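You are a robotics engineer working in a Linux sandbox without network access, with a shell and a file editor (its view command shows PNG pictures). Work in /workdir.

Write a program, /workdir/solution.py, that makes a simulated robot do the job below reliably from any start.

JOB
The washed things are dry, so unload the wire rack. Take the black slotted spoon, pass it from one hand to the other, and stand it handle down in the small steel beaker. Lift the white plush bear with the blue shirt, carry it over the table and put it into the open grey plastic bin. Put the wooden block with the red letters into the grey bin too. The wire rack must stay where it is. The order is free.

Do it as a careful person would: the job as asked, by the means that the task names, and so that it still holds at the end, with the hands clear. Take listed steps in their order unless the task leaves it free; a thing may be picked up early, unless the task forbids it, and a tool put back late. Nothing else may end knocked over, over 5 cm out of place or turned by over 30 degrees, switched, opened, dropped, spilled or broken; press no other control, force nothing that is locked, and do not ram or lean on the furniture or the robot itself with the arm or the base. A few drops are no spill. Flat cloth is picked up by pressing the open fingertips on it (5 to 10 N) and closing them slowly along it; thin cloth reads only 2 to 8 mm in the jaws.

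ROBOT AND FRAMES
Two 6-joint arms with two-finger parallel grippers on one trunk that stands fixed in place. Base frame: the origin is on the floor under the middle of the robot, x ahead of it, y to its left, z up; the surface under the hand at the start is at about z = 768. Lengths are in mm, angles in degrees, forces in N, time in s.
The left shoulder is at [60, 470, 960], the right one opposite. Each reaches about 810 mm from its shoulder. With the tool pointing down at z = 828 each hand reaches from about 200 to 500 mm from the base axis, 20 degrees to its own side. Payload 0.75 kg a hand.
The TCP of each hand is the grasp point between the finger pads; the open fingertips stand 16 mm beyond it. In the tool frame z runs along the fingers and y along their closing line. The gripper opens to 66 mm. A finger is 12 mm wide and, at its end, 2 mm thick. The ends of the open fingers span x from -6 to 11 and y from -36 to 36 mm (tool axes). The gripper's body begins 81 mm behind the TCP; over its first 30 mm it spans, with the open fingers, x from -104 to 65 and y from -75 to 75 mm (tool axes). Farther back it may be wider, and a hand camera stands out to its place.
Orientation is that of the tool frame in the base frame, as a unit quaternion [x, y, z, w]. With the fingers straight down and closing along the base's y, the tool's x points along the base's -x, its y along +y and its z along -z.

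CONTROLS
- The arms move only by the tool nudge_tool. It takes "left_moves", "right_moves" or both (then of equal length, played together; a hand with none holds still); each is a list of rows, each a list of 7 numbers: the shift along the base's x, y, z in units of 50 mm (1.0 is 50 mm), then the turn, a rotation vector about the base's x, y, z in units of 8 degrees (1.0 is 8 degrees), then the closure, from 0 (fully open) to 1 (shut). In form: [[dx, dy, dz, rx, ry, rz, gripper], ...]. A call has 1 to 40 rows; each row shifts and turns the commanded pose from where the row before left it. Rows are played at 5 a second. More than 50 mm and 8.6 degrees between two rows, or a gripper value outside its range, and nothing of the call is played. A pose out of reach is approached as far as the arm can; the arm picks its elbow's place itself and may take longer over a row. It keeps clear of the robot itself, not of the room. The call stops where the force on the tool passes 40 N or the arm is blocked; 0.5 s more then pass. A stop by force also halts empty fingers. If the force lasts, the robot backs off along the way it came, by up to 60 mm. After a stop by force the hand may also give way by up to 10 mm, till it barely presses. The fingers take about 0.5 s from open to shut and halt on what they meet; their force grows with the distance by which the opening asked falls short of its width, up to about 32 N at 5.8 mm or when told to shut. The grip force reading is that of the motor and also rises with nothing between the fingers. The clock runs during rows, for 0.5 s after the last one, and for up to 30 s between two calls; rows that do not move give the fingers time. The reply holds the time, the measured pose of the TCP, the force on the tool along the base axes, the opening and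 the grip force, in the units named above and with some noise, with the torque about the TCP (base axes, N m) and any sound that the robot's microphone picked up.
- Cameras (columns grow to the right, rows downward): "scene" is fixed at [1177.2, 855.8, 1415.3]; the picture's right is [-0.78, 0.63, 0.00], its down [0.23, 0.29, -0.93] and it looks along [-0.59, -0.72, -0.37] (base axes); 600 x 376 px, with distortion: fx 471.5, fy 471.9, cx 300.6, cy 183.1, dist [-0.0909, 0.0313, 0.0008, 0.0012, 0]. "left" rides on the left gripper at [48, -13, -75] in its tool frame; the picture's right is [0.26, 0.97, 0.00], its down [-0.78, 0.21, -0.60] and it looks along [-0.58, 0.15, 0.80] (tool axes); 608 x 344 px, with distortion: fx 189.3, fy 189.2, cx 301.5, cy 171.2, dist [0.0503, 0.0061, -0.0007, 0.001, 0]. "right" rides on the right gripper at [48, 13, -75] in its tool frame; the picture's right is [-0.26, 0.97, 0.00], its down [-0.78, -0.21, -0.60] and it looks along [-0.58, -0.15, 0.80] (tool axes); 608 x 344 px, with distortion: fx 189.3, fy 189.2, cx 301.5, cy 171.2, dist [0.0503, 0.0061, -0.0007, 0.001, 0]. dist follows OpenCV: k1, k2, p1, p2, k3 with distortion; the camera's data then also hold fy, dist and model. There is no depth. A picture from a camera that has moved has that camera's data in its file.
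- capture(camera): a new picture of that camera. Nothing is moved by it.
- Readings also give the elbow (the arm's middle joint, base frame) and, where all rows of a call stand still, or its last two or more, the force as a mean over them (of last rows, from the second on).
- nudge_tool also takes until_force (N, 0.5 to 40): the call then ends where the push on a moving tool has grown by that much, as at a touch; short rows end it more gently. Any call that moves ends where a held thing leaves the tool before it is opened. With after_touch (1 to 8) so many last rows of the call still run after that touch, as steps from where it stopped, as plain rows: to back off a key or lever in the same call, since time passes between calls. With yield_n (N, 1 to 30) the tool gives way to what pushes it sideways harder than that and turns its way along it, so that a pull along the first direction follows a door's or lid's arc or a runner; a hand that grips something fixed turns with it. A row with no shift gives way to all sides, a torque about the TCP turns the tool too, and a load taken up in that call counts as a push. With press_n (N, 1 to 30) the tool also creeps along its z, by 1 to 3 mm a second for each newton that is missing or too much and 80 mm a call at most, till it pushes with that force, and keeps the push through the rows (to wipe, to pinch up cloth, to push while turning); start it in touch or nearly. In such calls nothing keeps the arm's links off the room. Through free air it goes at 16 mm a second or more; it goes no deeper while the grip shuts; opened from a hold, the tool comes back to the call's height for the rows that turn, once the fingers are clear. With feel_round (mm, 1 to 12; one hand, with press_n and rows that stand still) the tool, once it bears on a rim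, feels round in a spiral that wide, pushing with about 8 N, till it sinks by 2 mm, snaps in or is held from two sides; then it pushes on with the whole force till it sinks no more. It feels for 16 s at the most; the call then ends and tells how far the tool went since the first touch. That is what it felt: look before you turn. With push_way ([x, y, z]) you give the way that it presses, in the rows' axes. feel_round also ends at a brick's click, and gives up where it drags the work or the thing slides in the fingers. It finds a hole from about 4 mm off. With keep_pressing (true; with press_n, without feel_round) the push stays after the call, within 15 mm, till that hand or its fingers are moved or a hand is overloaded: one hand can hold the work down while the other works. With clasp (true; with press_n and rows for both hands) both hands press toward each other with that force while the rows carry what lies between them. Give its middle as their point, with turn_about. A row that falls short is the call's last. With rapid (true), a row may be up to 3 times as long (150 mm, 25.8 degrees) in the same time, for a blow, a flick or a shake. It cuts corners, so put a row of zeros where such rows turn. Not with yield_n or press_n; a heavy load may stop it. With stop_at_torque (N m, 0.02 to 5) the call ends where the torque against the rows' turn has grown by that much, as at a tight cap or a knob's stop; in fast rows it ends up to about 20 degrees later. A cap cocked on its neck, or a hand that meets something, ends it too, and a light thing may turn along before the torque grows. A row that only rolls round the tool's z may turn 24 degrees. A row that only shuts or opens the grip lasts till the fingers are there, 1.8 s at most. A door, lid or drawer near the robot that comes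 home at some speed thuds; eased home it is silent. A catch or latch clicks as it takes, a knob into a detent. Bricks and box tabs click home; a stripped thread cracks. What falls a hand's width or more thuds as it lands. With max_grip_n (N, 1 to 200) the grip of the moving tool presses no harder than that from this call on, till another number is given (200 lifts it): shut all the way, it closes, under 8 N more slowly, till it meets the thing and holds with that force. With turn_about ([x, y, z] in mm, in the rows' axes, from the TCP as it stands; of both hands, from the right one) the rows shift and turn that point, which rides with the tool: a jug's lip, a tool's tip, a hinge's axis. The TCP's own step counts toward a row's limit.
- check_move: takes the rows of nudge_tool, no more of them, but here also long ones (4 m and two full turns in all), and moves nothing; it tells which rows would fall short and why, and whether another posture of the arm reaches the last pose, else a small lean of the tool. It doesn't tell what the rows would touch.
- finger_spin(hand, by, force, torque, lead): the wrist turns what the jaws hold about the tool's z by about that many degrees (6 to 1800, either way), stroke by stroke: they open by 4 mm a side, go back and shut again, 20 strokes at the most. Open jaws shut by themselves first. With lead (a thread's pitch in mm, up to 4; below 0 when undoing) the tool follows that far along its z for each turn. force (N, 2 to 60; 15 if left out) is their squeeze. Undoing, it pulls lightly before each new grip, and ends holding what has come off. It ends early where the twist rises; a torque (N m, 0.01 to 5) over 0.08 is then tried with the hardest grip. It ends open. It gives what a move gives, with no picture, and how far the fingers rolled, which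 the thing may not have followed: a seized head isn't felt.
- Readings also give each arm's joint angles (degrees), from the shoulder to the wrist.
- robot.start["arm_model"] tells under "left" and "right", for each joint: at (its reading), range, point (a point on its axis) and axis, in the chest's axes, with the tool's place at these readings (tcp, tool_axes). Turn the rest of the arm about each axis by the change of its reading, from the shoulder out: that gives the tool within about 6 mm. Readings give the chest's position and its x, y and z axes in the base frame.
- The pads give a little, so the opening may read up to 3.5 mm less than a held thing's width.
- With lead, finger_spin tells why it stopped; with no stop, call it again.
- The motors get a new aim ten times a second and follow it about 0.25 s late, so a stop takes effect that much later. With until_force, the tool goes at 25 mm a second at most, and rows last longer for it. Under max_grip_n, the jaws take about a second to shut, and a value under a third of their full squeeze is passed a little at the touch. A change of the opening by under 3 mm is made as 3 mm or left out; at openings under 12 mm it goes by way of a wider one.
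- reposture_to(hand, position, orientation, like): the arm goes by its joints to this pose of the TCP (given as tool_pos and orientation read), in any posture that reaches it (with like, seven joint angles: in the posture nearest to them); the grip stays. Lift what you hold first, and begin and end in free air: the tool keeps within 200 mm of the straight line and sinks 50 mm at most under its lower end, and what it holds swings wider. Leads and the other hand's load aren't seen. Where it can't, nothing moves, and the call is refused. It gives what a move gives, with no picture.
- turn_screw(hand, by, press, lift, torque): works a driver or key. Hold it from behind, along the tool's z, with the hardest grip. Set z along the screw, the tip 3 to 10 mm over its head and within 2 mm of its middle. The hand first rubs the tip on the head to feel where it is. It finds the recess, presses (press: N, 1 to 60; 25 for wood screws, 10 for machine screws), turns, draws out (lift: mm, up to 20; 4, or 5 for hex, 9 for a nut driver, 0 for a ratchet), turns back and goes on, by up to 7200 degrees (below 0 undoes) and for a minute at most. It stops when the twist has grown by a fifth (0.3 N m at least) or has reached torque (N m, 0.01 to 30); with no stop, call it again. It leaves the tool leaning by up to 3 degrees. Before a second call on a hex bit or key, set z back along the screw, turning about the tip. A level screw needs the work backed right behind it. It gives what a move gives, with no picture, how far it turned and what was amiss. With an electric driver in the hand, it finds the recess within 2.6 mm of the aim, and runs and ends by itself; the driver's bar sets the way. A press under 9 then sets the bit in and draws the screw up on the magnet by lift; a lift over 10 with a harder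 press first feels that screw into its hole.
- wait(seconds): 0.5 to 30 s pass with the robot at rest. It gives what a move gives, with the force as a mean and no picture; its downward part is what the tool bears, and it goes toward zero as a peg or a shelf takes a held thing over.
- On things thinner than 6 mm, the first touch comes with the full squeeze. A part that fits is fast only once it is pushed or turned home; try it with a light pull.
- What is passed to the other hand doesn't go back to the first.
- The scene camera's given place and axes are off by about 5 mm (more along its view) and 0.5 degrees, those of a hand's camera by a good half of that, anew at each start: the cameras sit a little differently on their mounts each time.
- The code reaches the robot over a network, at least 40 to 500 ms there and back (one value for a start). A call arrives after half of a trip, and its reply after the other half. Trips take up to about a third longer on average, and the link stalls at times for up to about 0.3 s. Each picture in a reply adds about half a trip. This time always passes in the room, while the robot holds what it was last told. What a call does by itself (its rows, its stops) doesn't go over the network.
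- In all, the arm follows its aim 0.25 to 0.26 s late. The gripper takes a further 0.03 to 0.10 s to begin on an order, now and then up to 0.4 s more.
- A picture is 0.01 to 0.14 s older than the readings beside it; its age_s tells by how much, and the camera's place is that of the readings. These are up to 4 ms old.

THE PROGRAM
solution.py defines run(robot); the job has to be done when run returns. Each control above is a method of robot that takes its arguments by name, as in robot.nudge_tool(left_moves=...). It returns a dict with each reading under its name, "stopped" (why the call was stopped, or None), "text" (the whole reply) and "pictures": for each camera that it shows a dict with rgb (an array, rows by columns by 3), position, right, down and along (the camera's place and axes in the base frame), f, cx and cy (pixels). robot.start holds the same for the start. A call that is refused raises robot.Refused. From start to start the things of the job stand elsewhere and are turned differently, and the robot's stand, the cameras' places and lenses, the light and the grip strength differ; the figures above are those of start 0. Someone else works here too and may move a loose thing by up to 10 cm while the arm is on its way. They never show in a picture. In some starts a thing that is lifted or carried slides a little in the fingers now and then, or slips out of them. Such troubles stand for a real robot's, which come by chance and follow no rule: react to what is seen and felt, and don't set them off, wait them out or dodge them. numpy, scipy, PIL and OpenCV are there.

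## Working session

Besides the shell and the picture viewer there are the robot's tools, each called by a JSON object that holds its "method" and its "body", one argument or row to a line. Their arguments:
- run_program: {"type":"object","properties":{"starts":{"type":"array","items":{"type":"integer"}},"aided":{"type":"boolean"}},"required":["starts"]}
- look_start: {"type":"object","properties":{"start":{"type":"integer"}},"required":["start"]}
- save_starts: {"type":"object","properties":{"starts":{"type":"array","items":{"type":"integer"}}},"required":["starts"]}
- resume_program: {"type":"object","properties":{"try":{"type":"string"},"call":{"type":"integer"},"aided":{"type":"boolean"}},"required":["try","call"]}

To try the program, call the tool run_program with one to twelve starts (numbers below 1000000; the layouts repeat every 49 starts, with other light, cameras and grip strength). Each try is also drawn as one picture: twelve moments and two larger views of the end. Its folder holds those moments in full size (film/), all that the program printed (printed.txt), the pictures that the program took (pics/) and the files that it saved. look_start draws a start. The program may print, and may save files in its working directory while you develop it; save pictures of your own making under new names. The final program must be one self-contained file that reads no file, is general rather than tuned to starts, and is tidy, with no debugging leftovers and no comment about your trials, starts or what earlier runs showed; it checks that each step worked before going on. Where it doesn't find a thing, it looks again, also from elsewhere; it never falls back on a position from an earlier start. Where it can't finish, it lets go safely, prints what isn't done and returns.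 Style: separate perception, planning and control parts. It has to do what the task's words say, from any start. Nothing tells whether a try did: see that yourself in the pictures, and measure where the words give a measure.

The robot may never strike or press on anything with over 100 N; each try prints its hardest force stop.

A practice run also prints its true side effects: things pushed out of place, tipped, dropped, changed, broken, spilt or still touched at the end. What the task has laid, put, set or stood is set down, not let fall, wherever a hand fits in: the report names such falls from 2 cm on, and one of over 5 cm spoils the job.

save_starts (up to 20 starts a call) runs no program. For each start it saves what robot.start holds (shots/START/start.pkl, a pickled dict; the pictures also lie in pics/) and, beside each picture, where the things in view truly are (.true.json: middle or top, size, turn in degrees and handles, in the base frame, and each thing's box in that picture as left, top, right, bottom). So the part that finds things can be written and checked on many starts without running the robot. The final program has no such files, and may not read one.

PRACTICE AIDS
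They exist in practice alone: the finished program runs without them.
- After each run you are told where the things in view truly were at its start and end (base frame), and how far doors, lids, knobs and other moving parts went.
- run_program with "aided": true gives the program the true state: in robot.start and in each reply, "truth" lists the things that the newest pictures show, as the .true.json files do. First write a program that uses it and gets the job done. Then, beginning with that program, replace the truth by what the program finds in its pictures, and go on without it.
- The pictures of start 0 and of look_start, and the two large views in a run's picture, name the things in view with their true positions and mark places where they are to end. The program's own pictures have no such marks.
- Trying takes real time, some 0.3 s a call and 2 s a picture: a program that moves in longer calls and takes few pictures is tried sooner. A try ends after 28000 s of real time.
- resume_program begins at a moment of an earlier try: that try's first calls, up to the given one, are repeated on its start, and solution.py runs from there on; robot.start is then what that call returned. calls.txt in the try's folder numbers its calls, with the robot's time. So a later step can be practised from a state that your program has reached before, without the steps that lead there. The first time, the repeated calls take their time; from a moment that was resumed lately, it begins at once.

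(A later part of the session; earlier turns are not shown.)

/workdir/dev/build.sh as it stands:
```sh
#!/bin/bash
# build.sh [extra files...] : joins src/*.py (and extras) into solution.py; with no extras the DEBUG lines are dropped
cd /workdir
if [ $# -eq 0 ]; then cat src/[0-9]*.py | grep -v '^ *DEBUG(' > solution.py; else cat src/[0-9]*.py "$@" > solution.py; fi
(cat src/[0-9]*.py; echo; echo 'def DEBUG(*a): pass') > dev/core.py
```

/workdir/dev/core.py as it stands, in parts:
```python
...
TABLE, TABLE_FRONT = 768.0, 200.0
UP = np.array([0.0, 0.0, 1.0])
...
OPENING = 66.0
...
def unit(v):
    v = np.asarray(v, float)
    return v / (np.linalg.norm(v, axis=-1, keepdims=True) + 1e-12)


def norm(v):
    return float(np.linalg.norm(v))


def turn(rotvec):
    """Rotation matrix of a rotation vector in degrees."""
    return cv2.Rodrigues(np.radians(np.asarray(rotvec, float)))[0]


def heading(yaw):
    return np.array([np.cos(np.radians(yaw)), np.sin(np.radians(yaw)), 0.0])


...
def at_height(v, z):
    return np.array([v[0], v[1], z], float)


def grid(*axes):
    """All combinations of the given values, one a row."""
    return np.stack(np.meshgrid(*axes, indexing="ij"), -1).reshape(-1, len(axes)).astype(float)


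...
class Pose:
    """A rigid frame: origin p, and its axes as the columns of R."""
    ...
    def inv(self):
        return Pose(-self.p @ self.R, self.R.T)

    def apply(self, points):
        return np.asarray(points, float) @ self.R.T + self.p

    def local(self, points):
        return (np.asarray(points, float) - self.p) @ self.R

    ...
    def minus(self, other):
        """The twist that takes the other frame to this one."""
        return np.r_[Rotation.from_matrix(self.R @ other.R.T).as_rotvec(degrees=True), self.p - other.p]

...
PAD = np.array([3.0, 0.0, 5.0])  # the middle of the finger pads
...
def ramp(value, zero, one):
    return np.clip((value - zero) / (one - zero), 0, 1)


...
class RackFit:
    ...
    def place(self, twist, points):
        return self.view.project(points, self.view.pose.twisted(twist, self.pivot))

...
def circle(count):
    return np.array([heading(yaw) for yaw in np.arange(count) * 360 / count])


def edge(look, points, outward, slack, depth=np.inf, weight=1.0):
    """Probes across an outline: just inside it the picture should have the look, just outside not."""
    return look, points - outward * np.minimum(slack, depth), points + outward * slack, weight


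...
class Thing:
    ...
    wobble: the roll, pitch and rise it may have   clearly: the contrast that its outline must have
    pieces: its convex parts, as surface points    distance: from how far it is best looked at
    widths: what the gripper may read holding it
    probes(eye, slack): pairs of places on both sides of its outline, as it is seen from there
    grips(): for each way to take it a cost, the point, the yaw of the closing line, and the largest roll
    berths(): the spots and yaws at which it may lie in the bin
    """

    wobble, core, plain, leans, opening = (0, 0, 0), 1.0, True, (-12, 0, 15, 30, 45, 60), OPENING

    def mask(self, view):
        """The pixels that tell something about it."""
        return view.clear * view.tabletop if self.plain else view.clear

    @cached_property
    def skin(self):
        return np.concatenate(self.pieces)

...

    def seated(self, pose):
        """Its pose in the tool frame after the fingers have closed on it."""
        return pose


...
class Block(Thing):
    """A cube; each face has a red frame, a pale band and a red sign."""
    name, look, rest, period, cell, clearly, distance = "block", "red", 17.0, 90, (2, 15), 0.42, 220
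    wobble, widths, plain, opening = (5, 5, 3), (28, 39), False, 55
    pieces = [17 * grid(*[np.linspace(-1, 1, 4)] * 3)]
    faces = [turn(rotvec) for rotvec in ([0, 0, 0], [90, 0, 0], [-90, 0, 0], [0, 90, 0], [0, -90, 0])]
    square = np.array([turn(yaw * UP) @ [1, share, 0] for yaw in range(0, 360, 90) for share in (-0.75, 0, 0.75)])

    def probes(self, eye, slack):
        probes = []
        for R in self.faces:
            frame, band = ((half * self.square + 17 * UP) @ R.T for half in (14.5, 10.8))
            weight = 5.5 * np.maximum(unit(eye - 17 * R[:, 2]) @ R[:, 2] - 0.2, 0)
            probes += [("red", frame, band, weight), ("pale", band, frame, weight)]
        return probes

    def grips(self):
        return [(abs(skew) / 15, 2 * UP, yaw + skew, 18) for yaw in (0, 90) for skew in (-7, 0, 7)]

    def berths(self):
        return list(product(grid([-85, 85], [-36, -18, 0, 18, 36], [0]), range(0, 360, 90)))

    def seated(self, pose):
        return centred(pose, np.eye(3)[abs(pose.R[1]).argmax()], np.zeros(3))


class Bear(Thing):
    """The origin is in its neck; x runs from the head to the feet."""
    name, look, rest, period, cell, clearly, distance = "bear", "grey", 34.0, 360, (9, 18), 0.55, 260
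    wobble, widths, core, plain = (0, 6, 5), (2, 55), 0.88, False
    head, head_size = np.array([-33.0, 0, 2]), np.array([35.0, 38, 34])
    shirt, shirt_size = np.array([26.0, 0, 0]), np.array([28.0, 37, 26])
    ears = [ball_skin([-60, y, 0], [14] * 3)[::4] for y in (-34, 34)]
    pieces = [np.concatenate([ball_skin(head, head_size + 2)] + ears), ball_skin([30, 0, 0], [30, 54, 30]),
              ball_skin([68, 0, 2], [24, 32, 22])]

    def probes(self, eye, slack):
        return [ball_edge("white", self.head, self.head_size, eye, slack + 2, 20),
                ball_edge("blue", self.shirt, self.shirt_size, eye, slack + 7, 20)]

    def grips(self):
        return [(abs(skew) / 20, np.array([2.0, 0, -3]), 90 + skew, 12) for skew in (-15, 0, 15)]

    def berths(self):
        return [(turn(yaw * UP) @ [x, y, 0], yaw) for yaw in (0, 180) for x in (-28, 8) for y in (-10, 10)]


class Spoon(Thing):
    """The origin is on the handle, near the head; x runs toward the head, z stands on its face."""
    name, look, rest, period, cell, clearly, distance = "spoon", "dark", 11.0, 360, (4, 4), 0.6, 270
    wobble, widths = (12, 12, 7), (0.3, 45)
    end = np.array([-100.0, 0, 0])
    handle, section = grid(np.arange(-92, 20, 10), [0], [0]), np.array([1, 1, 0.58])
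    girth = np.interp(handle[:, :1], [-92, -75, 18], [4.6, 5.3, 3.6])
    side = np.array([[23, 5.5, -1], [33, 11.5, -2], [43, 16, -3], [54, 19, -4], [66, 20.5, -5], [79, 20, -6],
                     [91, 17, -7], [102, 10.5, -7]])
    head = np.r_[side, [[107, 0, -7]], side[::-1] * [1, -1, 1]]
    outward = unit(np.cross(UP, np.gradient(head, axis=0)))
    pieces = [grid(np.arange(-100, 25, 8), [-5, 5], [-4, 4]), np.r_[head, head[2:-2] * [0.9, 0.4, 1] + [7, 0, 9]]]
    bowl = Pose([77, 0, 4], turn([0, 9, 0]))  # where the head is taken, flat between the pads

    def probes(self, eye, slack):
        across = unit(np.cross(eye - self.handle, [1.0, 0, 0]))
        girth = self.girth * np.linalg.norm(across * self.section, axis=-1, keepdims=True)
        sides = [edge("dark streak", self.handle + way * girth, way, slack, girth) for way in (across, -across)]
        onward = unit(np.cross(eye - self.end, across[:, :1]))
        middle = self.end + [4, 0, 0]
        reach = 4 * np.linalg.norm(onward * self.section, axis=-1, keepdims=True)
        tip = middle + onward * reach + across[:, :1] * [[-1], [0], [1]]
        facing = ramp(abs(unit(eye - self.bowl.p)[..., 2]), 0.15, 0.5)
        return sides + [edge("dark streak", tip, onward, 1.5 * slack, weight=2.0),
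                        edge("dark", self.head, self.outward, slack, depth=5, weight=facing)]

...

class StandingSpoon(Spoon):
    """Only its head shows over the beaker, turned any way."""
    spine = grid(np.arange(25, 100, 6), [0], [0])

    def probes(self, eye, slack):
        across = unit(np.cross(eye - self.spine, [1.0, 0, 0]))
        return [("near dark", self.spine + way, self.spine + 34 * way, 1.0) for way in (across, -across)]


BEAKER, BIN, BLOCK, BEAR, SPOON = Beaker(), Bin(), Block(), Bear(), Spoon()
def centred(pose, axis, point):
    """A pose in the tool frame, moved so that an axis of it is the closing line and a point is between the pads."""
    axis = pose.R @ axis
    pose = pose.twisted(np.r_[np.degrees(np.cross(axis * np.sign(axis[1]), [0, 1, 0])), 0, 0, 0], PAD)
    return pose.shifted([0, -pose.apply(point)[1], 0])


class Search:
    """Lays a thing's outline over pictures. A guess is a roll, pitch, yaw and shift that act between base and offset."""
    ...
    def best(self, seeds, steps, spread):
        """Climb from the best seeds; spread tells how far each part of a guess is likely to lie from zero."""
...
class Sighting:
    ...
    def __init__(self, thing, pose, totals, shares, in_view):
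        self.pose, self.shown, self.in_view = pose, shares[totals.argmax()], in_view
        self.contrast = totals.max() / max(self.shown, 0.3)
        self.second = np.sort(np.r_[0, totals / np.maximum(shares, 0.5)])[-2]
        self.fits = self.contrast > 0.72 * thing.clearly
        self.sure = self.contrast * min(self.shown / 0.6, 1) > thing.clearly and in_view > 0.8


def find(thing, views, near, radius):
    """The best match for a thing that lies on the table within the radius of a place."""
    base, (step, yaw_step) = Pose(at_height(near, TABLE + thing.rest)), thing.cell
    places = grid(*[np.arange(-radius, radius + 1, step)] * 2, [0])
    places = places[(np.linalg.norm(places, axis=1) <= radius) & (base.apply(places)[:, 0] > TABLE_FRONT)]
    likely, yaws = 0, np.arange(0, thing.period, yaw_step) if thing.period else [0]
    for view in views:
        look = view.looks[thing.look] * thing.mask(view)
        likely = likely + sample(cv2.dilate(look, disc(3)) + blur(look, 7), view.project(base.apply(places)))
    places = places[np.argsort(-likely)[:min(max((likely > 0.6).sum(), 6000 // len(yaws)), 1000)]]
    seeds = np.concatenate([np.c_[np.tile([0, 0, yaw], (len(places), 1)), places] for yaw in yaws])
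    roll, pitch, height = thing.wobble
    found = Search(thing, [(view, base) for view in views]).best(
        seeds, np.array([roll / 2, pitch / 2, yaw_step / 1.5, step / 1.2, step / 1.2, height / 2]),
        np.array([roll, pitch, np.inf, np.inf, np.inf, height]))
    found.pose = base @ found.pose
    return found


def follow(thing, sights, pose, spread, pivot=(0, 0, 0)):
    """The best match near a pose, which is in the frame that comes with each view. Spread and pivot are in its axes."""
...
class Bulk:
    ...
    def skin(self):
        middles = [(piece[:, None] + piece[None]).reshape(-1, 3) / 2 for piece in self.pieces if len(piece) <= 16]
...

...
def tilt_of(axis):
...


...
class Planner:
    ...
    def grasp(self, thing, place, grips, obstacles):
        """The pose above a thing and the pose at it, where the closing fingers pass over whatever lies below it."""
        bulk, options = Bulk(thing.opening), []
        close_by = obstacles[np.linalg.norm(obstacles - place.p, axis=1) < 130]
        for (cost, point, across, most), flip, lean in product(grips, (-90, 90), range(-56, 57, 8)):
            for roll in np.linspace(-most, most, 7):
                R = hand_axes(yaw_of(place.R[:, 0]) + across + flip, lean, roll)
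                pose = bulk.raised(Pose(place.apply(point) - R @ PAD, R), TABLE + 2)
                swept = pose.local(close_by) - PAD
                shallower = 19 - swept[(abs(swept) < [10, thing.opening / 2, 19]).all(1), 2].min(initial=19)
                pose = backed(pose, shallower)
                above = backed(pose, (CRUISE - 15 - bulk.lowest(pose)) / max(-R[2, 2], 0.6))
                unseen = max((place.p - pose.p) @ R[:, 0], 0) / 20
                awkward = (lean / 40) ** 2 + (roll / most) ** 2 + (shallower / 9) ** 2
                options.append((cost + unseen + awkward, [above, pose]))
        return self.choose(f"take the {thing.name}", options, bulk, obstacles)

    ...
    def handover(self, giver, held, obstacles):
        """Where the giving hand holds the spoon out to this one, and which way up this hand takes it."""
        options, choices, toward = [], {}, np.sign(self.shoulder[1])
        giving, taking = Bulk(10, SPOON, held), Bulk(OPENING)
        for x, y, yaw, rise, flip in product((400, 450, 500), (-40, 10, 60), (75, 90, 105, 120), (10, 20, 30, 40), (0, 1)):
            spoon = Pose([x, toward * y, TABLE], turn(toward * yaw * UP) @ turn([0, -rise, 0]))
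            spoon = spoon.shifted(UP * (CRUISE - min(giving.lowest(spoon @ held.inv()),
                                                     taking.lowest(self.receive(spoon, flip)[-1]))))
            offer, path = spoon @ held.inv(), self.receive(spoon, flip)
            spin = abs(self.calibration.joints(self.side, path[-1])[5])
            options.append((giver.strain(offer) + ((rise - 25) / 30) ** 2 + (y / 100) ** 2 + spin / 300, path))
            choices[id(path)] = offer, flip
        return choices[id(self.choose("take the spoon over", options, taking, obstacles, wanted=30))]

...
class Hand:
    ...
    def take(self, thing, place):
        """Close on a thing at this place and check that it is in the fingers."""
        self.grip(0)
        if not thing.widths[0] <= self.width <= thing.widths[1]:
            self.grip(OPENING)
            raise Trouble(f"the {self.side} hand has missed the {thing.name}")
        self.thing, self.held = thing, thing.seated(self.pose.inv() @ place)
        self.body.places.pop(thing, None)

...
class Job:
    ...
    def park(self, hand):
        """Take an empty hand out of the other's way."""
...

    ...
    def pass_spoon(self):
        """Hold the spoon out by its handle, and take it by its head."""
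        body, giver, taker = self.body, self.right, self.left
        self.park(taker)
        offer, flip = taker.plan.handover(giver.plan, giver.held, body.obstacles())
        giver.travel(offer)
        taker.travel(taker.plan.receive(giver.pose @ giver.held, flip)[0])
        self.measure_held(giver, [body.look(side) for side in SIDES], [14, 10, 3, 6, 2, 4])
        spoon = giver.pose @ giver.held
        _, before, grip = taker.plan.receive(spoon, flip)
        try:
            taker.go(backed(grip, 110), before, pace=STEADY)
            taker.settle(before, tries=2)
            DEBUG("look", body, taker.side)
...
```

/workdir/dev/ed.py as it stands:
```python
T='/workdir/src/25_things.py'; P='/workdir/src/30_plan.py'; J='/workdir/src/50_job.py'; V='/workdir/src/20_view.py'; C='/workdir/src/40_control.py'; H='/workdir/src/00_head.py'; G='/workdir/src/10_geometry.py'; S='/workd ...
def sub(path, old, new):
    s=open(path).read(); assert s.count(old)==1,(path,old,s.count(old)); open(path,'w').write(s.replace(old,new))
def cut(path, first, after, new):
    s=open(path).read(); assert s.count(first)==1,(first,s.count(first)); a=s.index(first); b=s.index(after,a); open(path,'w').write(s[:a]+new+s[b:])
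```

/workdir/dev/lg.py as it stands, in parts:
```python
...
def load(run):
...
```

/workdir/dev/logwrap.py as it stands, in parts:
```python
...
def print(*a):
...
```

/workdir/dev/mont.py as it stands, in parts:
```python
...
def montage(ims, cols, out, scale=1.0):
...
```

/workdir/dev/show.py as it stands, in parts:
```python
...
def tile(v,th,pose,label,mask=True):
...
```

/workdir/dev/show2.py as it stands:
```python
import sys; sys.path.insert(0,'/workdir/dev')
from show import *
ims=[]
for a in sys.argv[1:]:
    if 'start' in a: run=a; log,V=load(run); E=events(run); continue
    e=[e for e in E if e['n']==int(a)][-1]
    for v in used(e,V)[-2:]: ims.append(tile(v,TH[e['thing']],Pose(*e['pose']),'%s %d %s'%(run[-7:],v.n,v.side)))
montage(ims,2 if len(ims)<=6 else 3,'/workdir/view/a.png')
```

View /workdir/view/a.png

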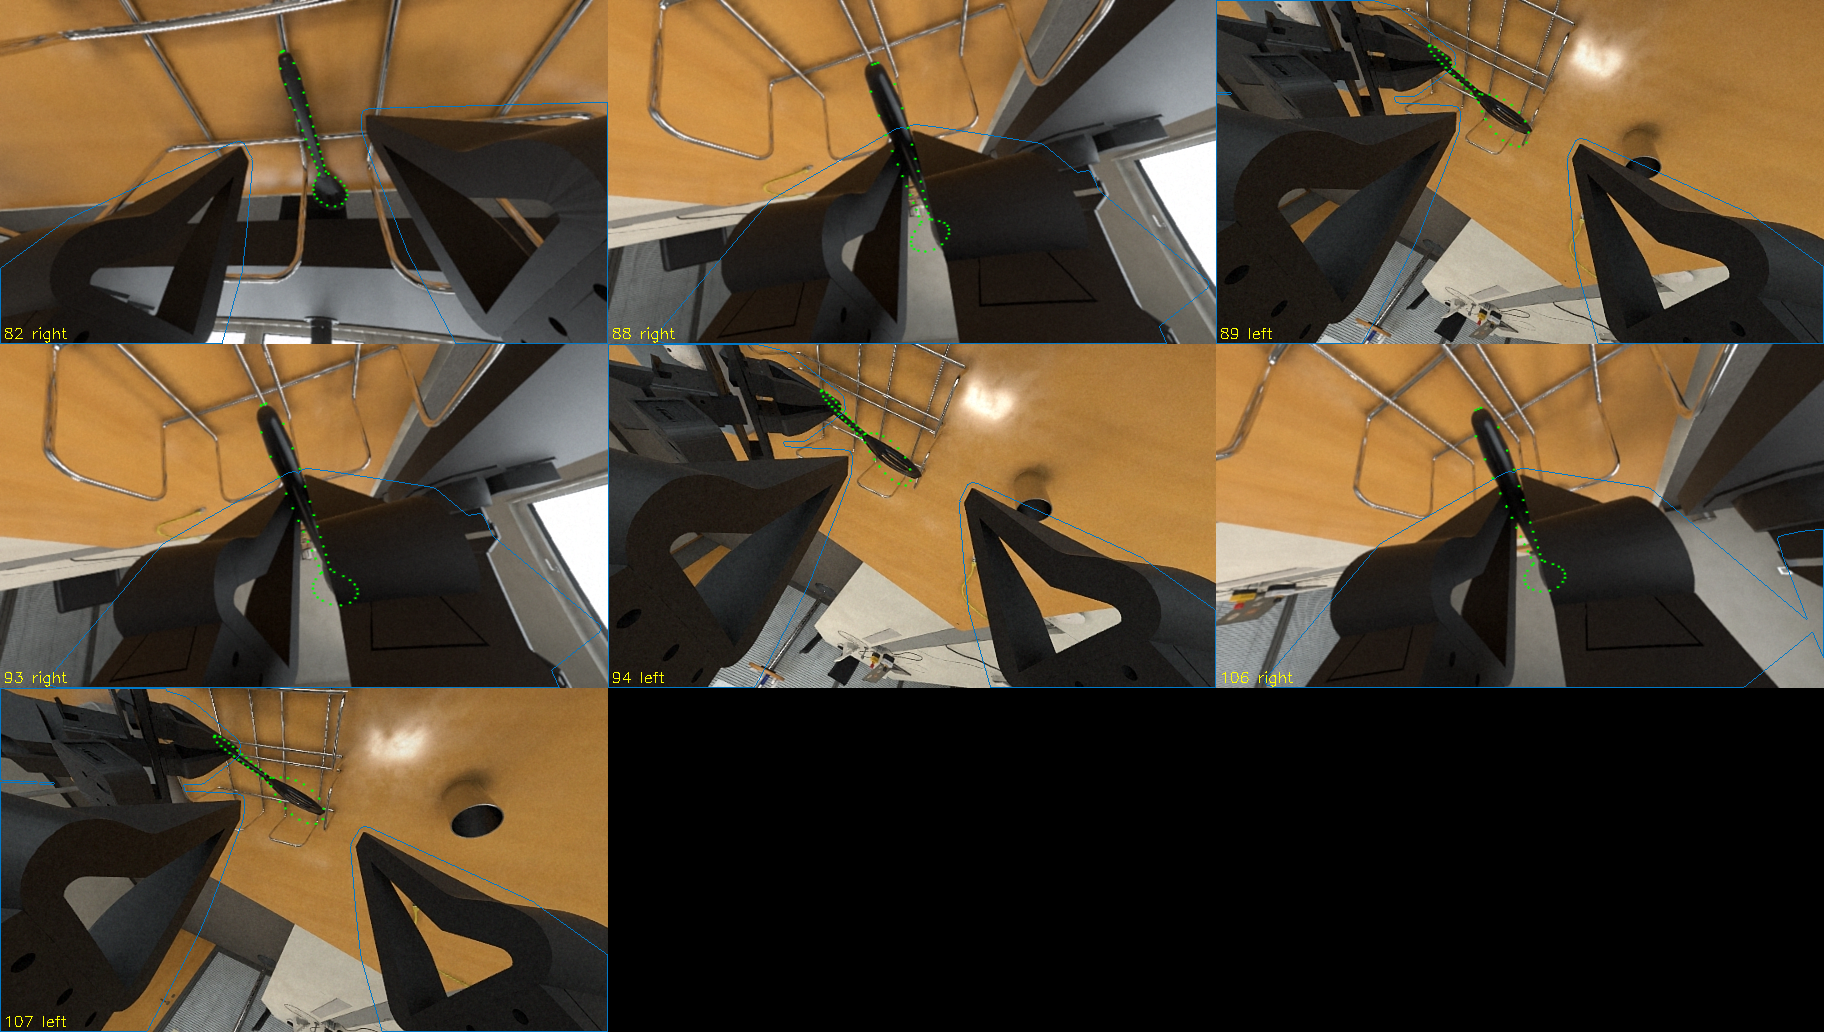

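```bash
cd /workdir && cat dev/ds.py; cat dev/t_held.py; python - <<'E'
import pickle
log=pickle.load(open('runs/018_start33/log.pkl','rb'))[0]
for n in (82,89,107,124):
    print(n,[t for t in log[n][2].get('truth',[]) if t['name']=='slotted spoon'])
E
```

```text
import sys; sys.path.insert(0,'/workdir/dev')
from lg import *
def set0():
    out=[]
    for o in pickle.load(open('/workdir/dev/set0.pkl','rb')):
        v=View(o['pic'],Pose(*o['pose'])); v.side=o['side']; v.s=o['s']; v.rack=Pose(*o['rack']); v.W=Pose(*o['W']); v.T=o['T']; v.name='%d%s'%(v.s,v.side[0])
        v.clear=np.unpackbits(o['clear'])[:v.clear.size].reshape(v.clear.shape).astype(np.float32)
        out.append(v)
    return out
import sys; sys.path.insert(0,'/workdir/dev')
from show import *
log,V=load('011_start2')
raw=pickle.load(open('/workdir/runs/011_start2/log.pkl','rb'))
held=Pose(*raw[3][12]['hands']['left'][3]); print(held.apply(SPOON.end)); ims=[]
for v in V:
    if v.side=='left' and v.n in (15,21,27,33,39,45):
        b=v.hands['left'][0]; v=v.without((b@held).apply(SPOON.pieces[1]))
        for h in (held,held.twisted(np.array([4,12,0,0,0,3.]),PAD),held.twisted(np.array([-4,-8,0,0,0,3.]),PAD)):
            f=follow(SPOON,[(v,b)],h,PAD,[5,8,3,3,2,6]); print(v.n,'%.2f %.2f'%(f.contrast,f.shown),f.pose.apply(SPOON.end))
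        ims.append(tile(v,SPOON,b@f.pose,str(v.n)))
montage(ims,3,'/workdir/view/a.png')
82 [{'name': 'slotted spoon', 'centre': [291.0, -46.0, 779.0], 'size': [41.0, 12.0, 208.0], 'yaw': -84.0, 'tilt': 99, 'foot_top_z': [758.0, 801.0]}]
89 [{'name': 'slotted spoon', 'centre': [398.0, 12.0, 965.0], 'size': [41.0, 12.0, 208.0], 'yaw': -116.0, 'tilt': 69, 'foot_top_z': [907.0, 1023.0]}]
107 [{'name': 'slotted spoon', 'centre': [399.0, 14.0, 954.0], 'size': [41.0, 12.0, 208.0], 'yaw': -142.0, 'tilt': 77, 'foot_top_z': [910.0, 998.0]}]
124 [{'name': 'slotted spoon', 'centre': [489.0, 339.0, 1015.0], 'size': [41.0, 12.0, 208.0], 'yaw': 121.0, 'tilt': 6, 'foot_top_z': [910.0, 1121.0]}]
```

```bash
cd /workdir && cp dev/core.py dev/core_old.py && cat dev/lg.py | head -40 && python - <<'E'
import sys; sys.path.insert(0,'dev')
from ed import *
cut(T,"    side = np.array([[23, 5.5, -1]","    bowl = Pose([77",'''    dome, dome_size = Pose([66, 0, -5], turn([0, 4.3, 0])), np.array([41, 20.5, 9.5])  # the head: half an ellipsoid
    pieces = [grid(np.arange(-100, 25, 8), [-5, 5], [-4, 4]),
              dome.apply(np.r_[circle(18), unit(circle(12) + 1.5 * UP)] * dome_size)]
''')
cut(T,"        facing = ramp(abs(unit(eye - self.bowl.p)","    def grips(self):\n        return [(abs(x + 58)",'''        return sides + [edge("dark streak", tip, onward, 1.5 * slack, weight=2.0), self.head_edge(eye, slack)]

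    def head_edge(self, eye, slack):
        sight, (cos, sin, _) = self.dome.local(eye), circle(18).T[..., None]
        toward = unit(sight / self.dome_size)
        across = unit(np.cross(UP + [1e-3, 0, 0], toward))
        upward = np.cross(toward, across)
        upward = np.where(sin > 0, upward, unit(upward * [1, 1, 0]))
        outline, along = (cos * across + sin * upward) * self.dome_size, (cos * upward - sin * across) * self.dome_size
        outward = unit(np.cross(along, sight)) @ self.dome.R.T
        return edge("dark", self.dome.apply(outline), outward, slack, depth=4, weight=outline[..., 0] > -39)

''')
E
dev/build.sh dev/logwrap.py
cat > dev/t_held.py <<'E'
# t_held.py old|new runs... : redo the measurements of the held spoon
import sys, glob; sys.path.insert(0,'/workdir/dev')
if sys.argv[1]=='old':
    import core_old; sys.modules['core']=core_old
from show import *
def true_spoon(t,W,est):
    c=np.array(t['centre']); tilt=np.radians(t['tilt']); ext=t['foot_top_z'][1]-t['foot_top_z'][0]; best=None
    for e in np.radians(np.arange(-88,89,1.)):
        w=np.cos(e)*heading(t['yaw'])+np.sin(e)*UP; u=heading(t['yaw']+90); v=np.cross(w,u)
        if abs(np.cos(tilt))>abs(v[2]): continue
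        for s in (1,-1):
            b=np.cos(tilt)/v[2]; x=s*np.sqrt(1-b*b)*u+b*v; z=np.cross(x,w)
            miss=abs(208*abs(x[2])+41*abs(w[2])+12*abs(z[2])-ext)
            for y in (w,-w):
                R=W.R@np.c_[x,y,np.cross(x,y)]; cost=miss/2+np.degrees(np.arccos(np.clip(R[:,0]@est.R[:,0],-1,1)))/3+norm(Pose(R=R).minus(Pose(R=est.R))[:3])/100
                if best is None or cost<best[0]: best=cost,R
    return Pose(W.apply(c)-best[1]@[4,0,-2],best[1])
SP=[[14,10,3,6,2,4],[6,8,8,5,4,3],[4,5,8,6,3,2]]
def cases(run):
    raw=pickle.load(open('/workdir/runs/%s/log.pkl'%run,'rb')); log,V=load(run); seen=set(); T0={}
    for l in log:
        for t in l[2].get('truth') or []: T0.setdefault(t['name'],t)
    t=T0['wire rack']; W=Pose(*raw[3][min(raw[3])]['rack'])@Pose(at_height(t['centre'],TABLE),turn([0,0,t['yaw']+90])).inv()
    for e in raw[2]:
        if e['what']!='held' or e['n'] in seen: continue
        seen.add(e['n']); st=raw[3][e['n']]; side='left' if st['hands']['left'][2] else 'right'; vs=[v for v in V if v.n in (e['n']-1,e['n'])]
        tr=[t for l in log[:e['n']+1] for t in l[2].get('truth') or [] if t['name']=='slotted spoon'][-1]
        yield e['n'],side,vs,Pose(*st['hands'][side][3]),vs[-1].hands[side][0],tr,W
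if __name__=='__main__':
    E={0:[],1:[]}; ims=[]
    for run in [r.split('/')[-1] for a in sys.argv[2:] for r in sorted(glob.glob('/workdir/runs/'+a))]:
        first=True
        for n,side,vs,held,pose,tr,W in cases(run):
            if side=='left' and not first: continue
            k=int(side=='left'); first=not k
            spread=np.array(eval(os.environ.get('SP%d'%k,str(SP[k]))),float); sights=[(v,pose) for v in vs]; pivot=held.local(PAD)*[1,0,0]
            seen=follow(SPOON,sights,held,spread,pivot)
            if seen.contrast<.75:
                f=follow(SPOON,sights,held,2.5*spread,pivot)
                if f.shown>.5 and f.contrast>seen.contrast+.05: seen=f
            est=pose@seen.pose; t=true_spoon(tr,W,est); P=SPOON.bowl.p if k==0 else SPOON.end
            e=np.r_[(est.apply(P)-t.apply(P))@t.R,est.minus(t)[:3]@t.R]; E[k].append([seen.contrast,*e])
            if norm(e[:3])>11 or abs(e[3])>25 or seen.contrast<.55: print(run,n,side,'%.2f %.2f'%(seen.contrast,seen.shown),e,'true change',((pose.inv()@t).minus(held)[:3]@held.R)); ims+= [tile(v,SPOON,est,'%s %d'%(run,v.n)) for v in vs if v.side!=side]
    np.set_printoptions(precision=2)
    for k in E:
        e=np.array(E[k]); print(k,len(e),'median',np.median(e,0),'mad',1.48*np.median(abs(e-np.median(e,0)),0))
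    if ims: montage(ims[:9],3,'/workdir/view/a.png')
E
sed -i 's/^import sys, glob;/import sys, glob, os;/' dev/t_held.py
(python dev/t_held.py old '015*' '016*' '017*' 018_start33 > /tmp/o.txt 2>&1 &) ; sleep 1; python dev/t_held.py new '015*' '016*' '017*' 018_start33; sleep 3; echo OLD; cat /tmp/o.txt
```

```text
import sys,pickle,glob,time; sys.path.insert(0,'/workdir/dev')
from core import *
from mont import montage
np.set_printoptions(precision=1,suppress=True,linewidth=200)
def load(run):
    if not run.startswith('/'): run='/workdir/runs/'+run
    log,V=pickle.load(open(run+'/log.pkl','rb'))[:2]; out=[]
    for d in V:
        rep=log[d['n']][2]
        if d['side'] not in rep.get('pictures',{}): rep=log[0][2]
        v=View(rep['pictures'][d['side']],Pose(*d['pose'])); v.side=d['side']; v.n=d['n']; v.fitted=d['fitted']
        v.rack=Pose(*d['rack']) if d['rack'] else None; v.hands={h:(Pose(p,R),w) for h,(p,R,w) in d['hands'].items()}
        v.clear=np.unpackbits(d['clear'])[:v.clear.size].reshape(v.clear.shape).astype(np.float32); v.truth=rep.get('truth'); out.append(v)
    return log,out
def gridimg(M,A,B,sc=3,step=20,label=''):
    im=cv2.resize((np.clip(M,0,1)*255).astype(np.uint8),None,fx=sc,fy=sc,interpolation=cv2.INTER_LINEAR)
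    if im.ndim==2: im=cv2.cvtColor(im,8)
    for a in range(int(np.ceil(A[0]/step))*step,int(A[-1]),step):
        r=int(((a-A[0])/(A[1]-A[0])+.5)*sc); cv2.line(im,(0,r),(2000,r),(0,110,0),1); cv2.putText(im,str(a),(0,r),0,.35,(0,255,255))
    for b in range(int(np.ceil(B[0]/step))*step,int(B[-1]),step):
        r=int(((b-B[0])/(B[1]-B[0])+.5)*sc); cv2.line(im,(r,0),(r,2000),(0,110,0),1); cv2.putText(im,str(b),(r,10),0,.35,(0,255,255))
    cv2.putText(im,label,(im.shape[1]-70,im.shape[0]-8),0,.7,(0,255,255),2); return im
015_start6 82 right 0.70 0.60 [  2.1 -10.2  -6.8  -0.4  -0.1  -3.6] true change [ 2.7 -1.2 -1.1]
015_start6 93 left 0.91 0.70 [ 5.1 -4.3 -9.9  5.1 -1.6 -0.4] true change [-4.3  2.2  2.3]
018_start33 89 right 0.50 0.62 [  0.7  26.4  -2.  -36.3  -7.2  10.3] true change [79.2  8.3 -0.2]
018_start33 94 right 0.49 0.67 [  3.3  11.2  -2.9 -39.7  -3.1   6.2] true change [79.2  4.1 -3.9]
018_start33 107 right 0.68 0.65 [  5.2  13.8  -1.  -34.8  -3.3   8.1] true change [80.1 10.9 -9.8]
0 27 median [ 0.7   1.89 -0.98  0.18  3.97 -2.35  0.1 ] mad [0.06 1.16 2.53 1.58 3.46 1.21 1.48]
1 25 median [ 0.9  -0.45 -0.52 -4.74  4.9  -0.56  0.6 ] mad [0.04 1.22 1.33 0.68 5.51 0.64 0.56]
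OLD
015_start11 84 right 0.53 0.66 [ -2.8  -7.9 -10.8 -20.9   4.   -2.9] true change [19.4 -3.9 -0. ]
015_start6 82 right 0.72 0.62 [  2.7 -10.3  -6.4  -2.   -1.7  -2.7] true change [ 2.7 -1.2 -1.1]
015_start6 93 left 0.89 0.73 [ 5.4 -4.5 -9.1  2.5 -0.5 -0.3] true change [-4.3  2.2  2.3]
016_start16 83 right 0.57 0.65 [ -0.4  -4.  -10.7  -9.8   3.1  -1.4] true change [ 1.9 -4.4 -0.3]
018_start33 89 right 0.40 0.68 [  4.2  -7.5 -15.2  84.2  -1.1  -8. ] true change [-100.4    4.4    5.3]
018_start33 94 right 0.80 0.27 [  2.3  19.6  -4.7 -76.5  -8.3   8.9] true change [79.2  4.1 -3.9]
018_start33 107 right 0.51 0.66 [  1.8   5.2  -0.1 -64.1  -3.4   0.8] true change [80.1 10.9 -9.8]
0 27 median [ 0.68  1.82 -2.49 -1.36 -0.69 -1.73 -0.6 ] mad [0.1  2.16 2.74 3.61 3.89 1.77 1.25]
1 25 median [ 0.89  0.12 -0.49 -4.76  2.46 -0.52  0.48] mad [0.04 1.33 1.55 0.85 5.99 0.45 0.7 ]
```

```bash
cd /workdir && (SP0=[45,12,3,6,2,4] python dev/t_held.py new '015*' '016*' '017*' 018_start33 > /tmp/o.txt 2>&1 &) ; SP0=[70,15,2,6,1.5,4] python dev/t_held.py new '015*' '016*' '017*' 018_start33; sleep 3; echo; cat /tmp/o.txt; python - <<'E'
import pickle,glob
for r in sorted(glob.glob('runs/01[5-8]*')):
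    log,_,E,S=pickle.load(open(r+'/log.pkl','rb'))
    w=[log[n][2]['right_width'] for n in S if S[n]['hands']['right'][2]=='spoon' and 'right_width' in log[n][2]]
    print(r[5:],w[:3],w[-2:],end=' | ')
E
```

```text
015_start12 89 right 0.73 0.58 [-5.2  5.6 11.6  1.5 -7.3  2.6] true change [-178.8    0.9   -5.8]
015_start13 117 right 0.76 0.62 [-6.9  8.9 14.7  0.2 -8.1  4.4] true change [179.5  -0.6   7.2]
015_start6 82 right 0.78 0.60 [-4.5 17.  19.  -1.5 -7.9  6. ] true change [-177.3    1.6   -1.8]
015_start6 93 left 0.91 0.70 [ 5.1 -4.3 -9.9  5.1 -1.6 -0.4] true change [-4.3  2.2  2.3]
015_start8 86 right 0.79 0.58 [-7.1 10.2 15.8 -3.  -8.6  3.4] true change [-177.5    1.9   -4.1]
016_start14 86 right 0.83 0.62 [-0.9  3.4 13.1  2.  -5.2  1.6] true change [-179.7    0.4   -2.7]
016_start15 81 right 0.78 0.58 [-4.5  5.8 10.4  6.1 -6.4  3.5] true change [-179.6    2.5   -8.5]
016_start16 83 right 0.80 0.58 [-5.7  3.7 11.2  6.  -7.2  2.7] true change [-177.9    0.4   -6.9]
016_start17 84 right 0.80 0.62 [-7.4  7.4 15.5 -7.6 -8.   0. ] true change [179.   -8.2   8.4]
016_start18 84 right 0.80 0.61 [-4.3  8.1 12.3  0.2 -6.4  3.3] true change [-179.1    1.7   -3.3]
017_start21 84 right 0.77 0.58 [-3.   7.9 11.   1.4 -4.9  2.6] true change [-175.2    1.5   -1.1]
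017_start22 82 right 0.80 0.62 [-3.1  7.5 10.2  0.4 -5.3  3.1] true change [-179.1    1.4   -6.3]
017_start23 82 right 0.81 0.60 [-7.7  7.1 12.3  3.1 -7.3  2.9] true change [-177.3    2.9   -4.6]
017_start25 84 right 0.75 0.58 [-2.9  5.4 11.4  1.4 -6.   2.6] true change [179.6  -2.4   4.3]
017_start26 85 right 0.86 0.66 [  3.5   5.4  -7.9 -58.1   3.3   1.6] true change [-8.  22.3  2.2]
017_start27 83 right 0.77 0.60 [-7.5 11.1 14.5  2.3 -7.8  4.7] true change [-178.     1.    -4.9]
017_start28 87 right 0.75 0.58 [-4.3  5.  13.3  3.2 -7.3  2.5] true change [-177.7    3.3   -6.7]
017_start31 86 right 0.75 0.61 [-3.5  6.9  9.3  2.5 -4.1  2.4] true change [177.1  -1.9  11.6]
018_start33 94 right 0.49 0.67 [  3.6  12.7  -3.4 -39.3  -3.1   6.9] true change [79.2  4.1 -3.9]
018_start33 107 right 0.72 0.64 [ 4.1 15.5 -2.6 -6.6 -0.5  9.4] true change [80.1 10.9 -9.8]
0 27 median [ 0.77 -2.96  5.64 10.37  1.96 -5.25  2.61] mad [0.04 5.12 3.57 6.18 2.66 3.19 1.48]
1 25 median [ 0.9  -0.45 -0.52 -4.74  4.9  -0.56  0.6 ] mad [0.04 1.22 1.33 0.68 5.51 0.64 0.56]

015_start12 89 right 0.69 0.59 [-1.6  4.2 10.1  1.6 -4.5  1.6] true change [-178.8    0.9   -5.8]
015_start13 117 right 0.74 0.62 [-6.1  8.2 13.4  1.  -7.3  4.1] true change [179.5  -0.6   7.2]
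015_start6 82 right 0.72 0.60 [ 2.5 -9.7 -6.2 -0.2 -0.8 -3.3] true change [ 2.7 -1.2 -1.1]
015_start6 93 left 0.91 0.70 [ 5.1 -4.3 -9.9  5.1 -1.6 -0.4] true change [-4.3  2.2  2.3]
016_start16 83 right 0.80 0.58 [-4.   2.9 10.   3.9 -5.6  1.8] true change [-177.9    0.4   -6.9]
017_start26 85 right 0.86 0.62 [ 2.3  4.2 10.4 14.3 -5.   1.3] true change [ 5.3 22.2 -2.2]
017_start28 87 right 0.60 0.62 [ -0.1  -6.5 -17.9 -21.7   6.7  -1.9] true change [ 2.2 -4.3 -2.1]
017_start29 96 right 0.87 0.60 [-3.8  5.3  9.8  2.7 -6.   3.3] true change [-171.2    2.6   -4.1]
0 27 median [ 0.72  1.26 -1.3   0.22  3.87 -2.34  0.22] mad [0.06 2.16 2.66 3.46 4.25 1.26 1.63]
1 25 median [ 0.9  -0.45 -0.52 -4.74  4.9  -0.56  0.6 ] mad [0.04 1.22 1.33 0.68 5.51 0.64 0.56]
015_start10 [9.9, 9.9, 9.9] [9.9, 9.6] | 015_start11 [7.3, 7.3, 7.1] [7.1, 7.1] | 015_start12 [9.9, 9.9, 9.9] [9.9, 9.1] | 015_start13 [10.0, 10.0, 10.0] [10.0, 10.0] | 015_start6 [8.3, 8.3, 8.3] [8.3, 8.3] | 015_start8 [7.9, 7.9, 7.9] [7.9, 7.7] | 016_start14 [9.9, 9.9, 9.9] [9.9, 9.9] | 016_start15 [10.2, 10.2, 10.2] [10.2, 9.9] | 016_start16 [9.6, 9.6, 9.6] [9.6, 9.6] | 016_start17 [9.8, 9.8, 9.8] [9.8, 10.0] | 016_start18 [9.9, 9.9, 9.9] [9.9, 9.9] | 016_start19 [9.9, 9.9, 9.9] [9.9, 10.0] | 017_start20 [9.7, 7.6, 7.6] [7.4, 7.4] | 017_start21 [9.9, 9.7, 7.8] [7.8, 7.7] | 017_start22 [9.6, 9.6, 9.6] [9.6, 9.6] | 017_start23 [8.6, 8.6, 8.6] [8.5, 8.2] | 017_start24 [9.9, 9.9, 9.8] [9.8, 9.7] | 017_start25 [9.6, 9.6, 9.6] [9.6, 9.6] | 017_start26 [8.6, 8.6, 8.6] [8.3, 8.3] | 017_start27 [7.8, 7.8, 7.8] [7.8, 7.8] | 017_start28 [9.9, 9.9, 9.9] [9.9, 9.9] | 017_start29 [9.3, 9.3, 9.3] [9.3, 8.6] | 017_start30 [9.8, 9.8, 9.8] [9.8, 9.8] | 017_start31 [9.6, 9.6, 9.6] [9.6, 9.9] | 018_start32 [10.1, 10.1, 10.1] [10.1, 10.1] | 018_start33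 [4.1, 4.1, 4.1] [3.7, 5.5] | 018_start34 [9.5, 65.7, 0.0] [9.9, 9.9] | 018_start35 [9.6, 9.6, 66.0] [8.4, 8.4] | 018_start37 [10.0, 10.0, 65.7] [7.6, 6.8] | 018_start38 [10.0, 10.0, 10.0] [10.0, 9.8] | 
```

```bash
cd /workdir && python dev/show2.py 018_start37 130 133 136 018_start38 144 150 201 2>/dev/null || python dev/show.py 018_start37 130 133 136 018_start38 144 150 201
```

```text
(no output)
```

View /workdir/view/a.png

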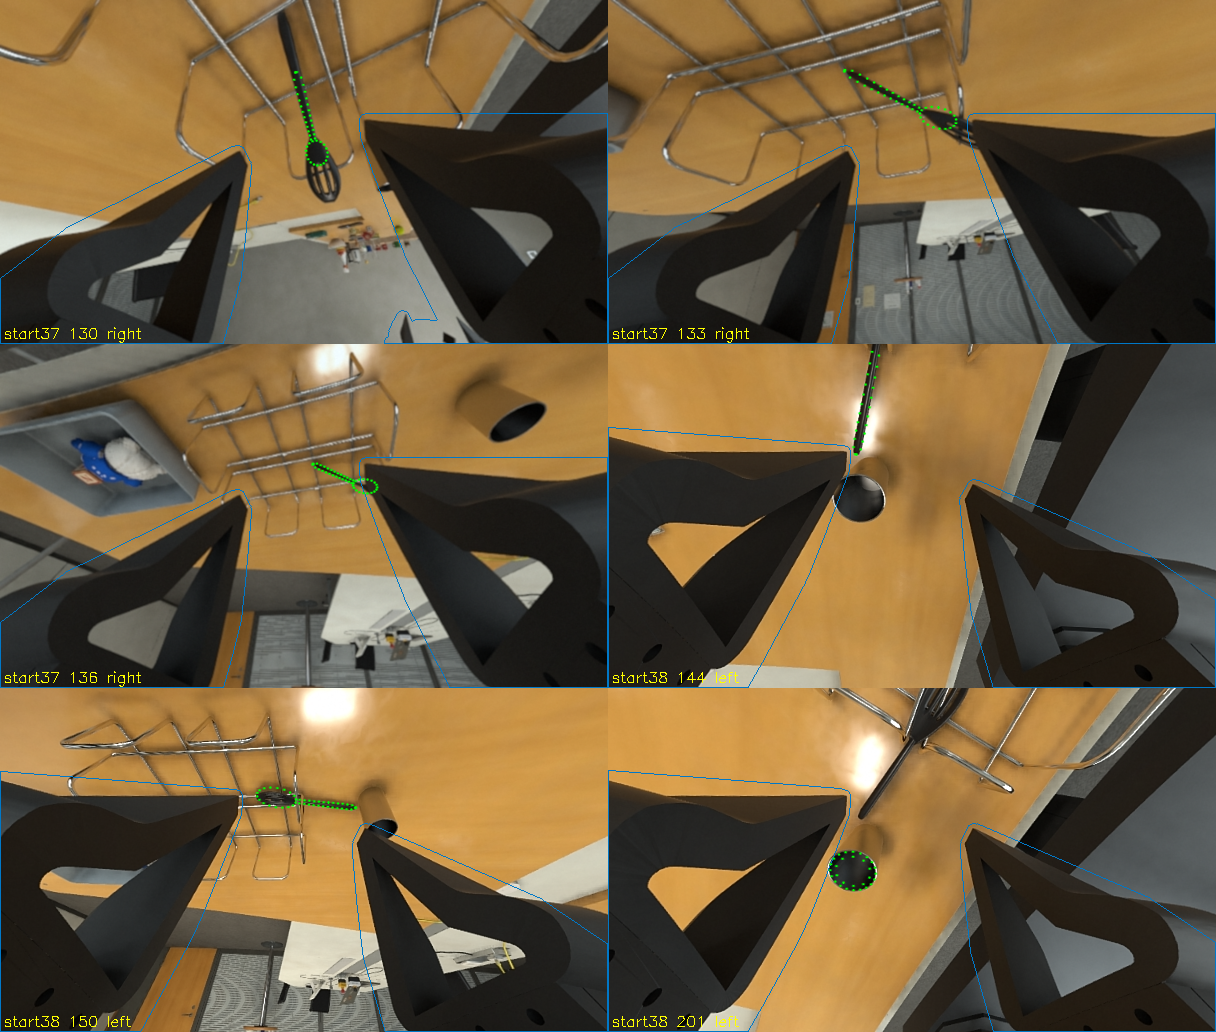

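```bash
cd /workdir && python - <<'E'
import sys; sys.path.insert(0,'dev')
from ed import *
sub(T,'''    def seated(self, pose):
        """Its pose in the tool frame after the fingers have closed on it."""''','''    def seated(self, pose, width):
        """Its pose in the tool frame after the fingers have closed on it to this width."""''')
sub(T,'''    def seated(self, pose):
        return centred(pose, np.eye(3)''','''    def seated(self, pose, width):
        return centred(pose, np.eye(3)''')
cut(T,"    def grips(self):\n        return [(abs(x + 58)","class StandingSpoon",'''    def grips(self):
        return [(abs(x + 58) / 30, np.array([x, 0.0, 0]), 90, 9) for x in (-73, -58, -43, -28)]

    def neck_grips(self):
        """Grips that leave the handle free for the beaker."""
        return [(0, np.array([16.0, 0, 0]), 90, 9)]

    def by_head(self, held):
        return held.local(PAD)[0] > 45

    def seated(self, pose, width):
        if self.by_head(pose):
            return centred(pose, self.bowl.R[:, 2], self.bowl.p)
        # The handle is oval and may roll between the pads; the width tells which way it lies.
        axis = 2 if width < 1.2 * np.interp(pose.local(PAD)[0], self.handle[:, 0], self.girth[:, 0]) else 1
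        if abs(pose.R[1, axis]) < abs(pose.R[1, 3 - axis]):
            pose = pose @ Pose(R=turn([90, 0, 0]))
        return centred(pose, np.eye(3)[axis], np.zeros(3))


''')
sub(T,"    wobble, widths = (12, 12, 7), (0.3, 45)\n","    wobble, widths, sink, pitches = (12, 12, 7), (0.3, 45), 6, (0, -20, 20, -40, 40, -60, 60)\n")
sub(T,"    wobble, core, plain, leans, opening = (0, 0, 0), 1.0, True, (-12, 0, 15, 30, 45, 60), OPENING\n",
      "    wobble, pitches, core, plain = (0, 0, 0), (0,), 1.0, True\n    leans, opening, sink = (-12, 0, 15, 30, 45, 60), OPENING, 0\n")
sub(T,"return [(abs(skew) / 15, 2 * UP, yaw + skew, 18)","return [(abs(skew) / 15, np.zeros(3), yaw + skew, 18)")
sub(T,"    wobble, widths, plain, opening = (5, 5, 3), (28, 39), False, 55","    wobble, widths, plain, opening, sink = (5, 5, 3), (28, 39), False, 55, -2")
sub(T,"np.array([2.0, 0, -3]), 90 + skew, 12)","np.array([2.0, 0, 0]), 90 + skew, 12)")
sub(T,"    wobble, widths, core, plain = (0, 6, 5), (2, 55), 0.88, False","    wobble, widths, core, plain, sink = (0, 6, 5), (2, 55), 0.88, False, 3")
sub(P,"Pose(place.apply(point) - R @ PAD, R), TABLE + 2)","Pose(place.apply(point) - thing.sink * UP - R @ PAD, R), TABLE + 2)")
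sub(C,"thing.seated(self.pose.inv() @ place)","thing.seated(self.pose.inv() @ place, self.width)")
sub(J,"        self.park(taker)\n","        self.park(taker)\n        giver.held = SPOON.seated(giver.held, giver.width)\n")
sub(P,"        for x, y, yaw, rise, flip in product((400","        roll = min((turn([angle, 0, 0]) for angle in range(0, 360, 90)), key=lambda R: R[2] @ held.R[2])\n        for x, y, yaw, rise, flip in product((400")
sub(P,"turn(toward * yaw * UP) @ turn([0, -rise, 0]))","turn(toward * yaw * UP) @ turn([0, -rise, 0]) @ roll)")
sub(T,'''def find(thing, views, near, radius):
    """The best match for a thing that lies on the table within the radius of a place."""
    base, (step, yaw_step) = Pose(at_height(near, TABLE + thing.rest)), thing.cell
''','''def find(thing, views, near, radius, pitch=0):
    """The best match for a thing that rests on the table, at about this pitch, within the radius of a place."""
    stance, (step, yaw_step) = Pose(R=turn([0, pitch, 0])), thing.cell
    raised = thing.skin[:, 2].min() - stance.apply(thing.skin)[:, 2].min()
    base = Pose(at_height(near, TABLE + thing.rest + raised))
''')
sub(T,"    found = Search(thing, [(view, base) for view in views]).best(\n        seeds, np.array([roll / 2, pitch / 2,","    found = Search(thing, [(view, base) for view in views], stance).best(\n        seeds, np.array([roll / 2, nod / 2,")
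sub(T,"    roll, pitch, height = thing.wobble\n","    roll, nod, height = thing.wobble\n")
sub(T,"np.array([roll, pitch, np.inf, np.inf, np.inf, height]))","np.array([roll, nod, np.inf, np.inf, np.inf, height]))")
sub(T,"        self.pose, self.shown, self.in_view = pose, shares[totals.argmax()], in_view\n","        self.pose, self.total, self.shown, self.in_view = pose, totals.sum(), shares[totals.argmax()], in_view\n")
E
dev/build.sh dev/logwrap.py
cat > dev/t_lean.py <<'E'
import sys, glob, os; sys.argv=['x','new']+sys.argv[1:]; sys.path.insert(0,'/workdir/dev')
from t_held import *
def world(run,log):
    raw=pickle.load(open('/workdir/runs/%s/log.pkl'%run,'rb')); t=[t for l in log for t in l[2].get('truth') or [] if t['name']=='wire rack'][0]
    return Pose(*raw[3][min(raw[3])]['rack'])@Pose(at_height(t['centre'],TABLE),turn([0,0,t['yaw']+90])).inv()
for a in sys.argv[2:]:
    if 'start' in a: run=a; log,V=load(run); W=world(run,log); continue
    ns=eval(a); vs=[v for v in V if v.n in ns]; tr=[t for l in log[:max(ns)+1] for t in l[2].get('truth') or [] if t['name']=='slotted spoon'][-1]; t0=time.time()
    fs=[find(SPOON,vs,W.apply(tr['centre'])+[50,-40,0],180,p) for p in SPOON.pitches]; f=max(fs,key=lambda f:f.total); t=true_spoon(tr,W,f.pose)
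    print(run,ns,' '.join('%.2f'%g.total for g in fs),'c %.2f 2nd %.2f'%(f.contrast,f.second),'err',f.pose.apply([-58,0,0])-t.apply([-58,0,0]),f.pose.p-t.p,'tilt %.0f/%d'%(tilt_of(f.pose.R[:,0]),tr['tilt']),'%.0fs'%(time.time()-t0))
E
(python dev/t_lean.py 018_start38 144,147 147,150 150,153 144,147,150 165,168 171,174 195,198,201 > /tmp/o.txt 2>&1 &); python dev/t_lean.py 018_start37 130,133 133,136 130,133,136 142,151 151,154 154,157 151,154,157; sleep 5; cat /tmp/o.txt
```

```text
018_start37 (130, 133) 0.68 0.74 0.77 1.19 0.56 0.80 0.49 c 0.66 2nd 0.60 err [1.5 8.7 1.8] [1.7 9.2 1.3] tilt 49/48 12s
018_start37 (133, 136) 0.71 0.91 0.81 1.03 0.70 0.68 0.81 c 0.59 2nd 0.59 err [-9.4 -3.6 -5.3] [-9.3 -5.2 -3.6] tilt 46/48 8s
018_start37 (130, 133, 136) 0.87 1.02 1.02 1.64 0.75 0.85 0.75 c 0.67 2nd 0.67 err [-0.2  1.  -4.4] [ 0.8  1.5 -5.2] tilt 49/48 17s
018_start37 (142, 151) 0.76 0.84 0.84 1.21 0.80 0.71 0.60 c 0.76 2nd 0.68 err [-2.7  0.1 -2.2] [ 0.6  2.1 -5.3] tilt 52/48 10s
018_start37 (151, 154) 1.11 1.15 1.02 1.22 1.04 1.21 1.33 c 0.65 2nd 0.60 err [-89.  -72.7 114.4] [-58.5 -43.9  26.8] tilt 147/48 10s
018_start37 (154, 157) 0.72 0.94 0.79 1.38 0.76 0.78 0.75 c 0.68 2nd 0.65 err [-4.1 -0.6 -1. ] [-0.   0.2 -2.8] tilt 50/48 13s
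018_start37 (151, 154, 157) 1.18 1.43 1.19 1.89 1.14 1.17 1.40 c 0.67 2nd 0.64 err [-5.5  0.4  1.2] [-0.2  1.8 -1.7] tilt 52/48 20s
018_start38 (144, 147) 1.06 0.71 0.61 0.77 0.54 0.78 0.66 c 0.90 2nd 0.47 err [-0.2  1.9  0.1] [ 0.2  1.7 -1.4] tilt 86/85 8s
018_start38 (147, 150) 1.20 1.01 1.08 1.08 1.08 0.80 0.68 c 0.61 2nd 0.56 err [-4.1 -0.3  4.8] [-0.7 -1.3  1.6] tilt 88/85 9s
018_start38 (150, 153) 1.16 0.66 0.80 0.68 0.64 0.63 0.55 c 0.62 2nd 0.51 err [-2.7  0.6  1.5] [-1.1  0.3  2. ] tilt 84/85 9s
018_start38 (144, 147, 150) 1.58 1.03 1.14 1.08 1.08 0.97 0.64 c 0.89 2nd 0.51 err [-0.2  1.9 -0.6] [ 0.1  1.7 -1.8] tilt 86/85 12s
018_start38 (165, 168) 0.98 0.84 0.60 0.66 0.64 0.70 0.61 c 0.83 2nd 0.47 err [-3.5  0.9  4.8] [-2.2  0.4 -0.7] tilt 90/85 7s
018_start38 (171, 174) 1.09 0.93 0.88 0.80 0.89 0.80 0.75 c 0.56 2nd 0.51 err [-4.1  1.   4.2] [-1.9  0.3  1.8] tilt 87/85 9s
018_start38 (195, 198, 201) 1.43 0.84 0.77 0.67 0.62 0.77 0.76 c 0.75 2nd 0.51 err [-2.4  2.1  1.9] [-1.4  1.8  1. ] tilt 86/85 16s
```

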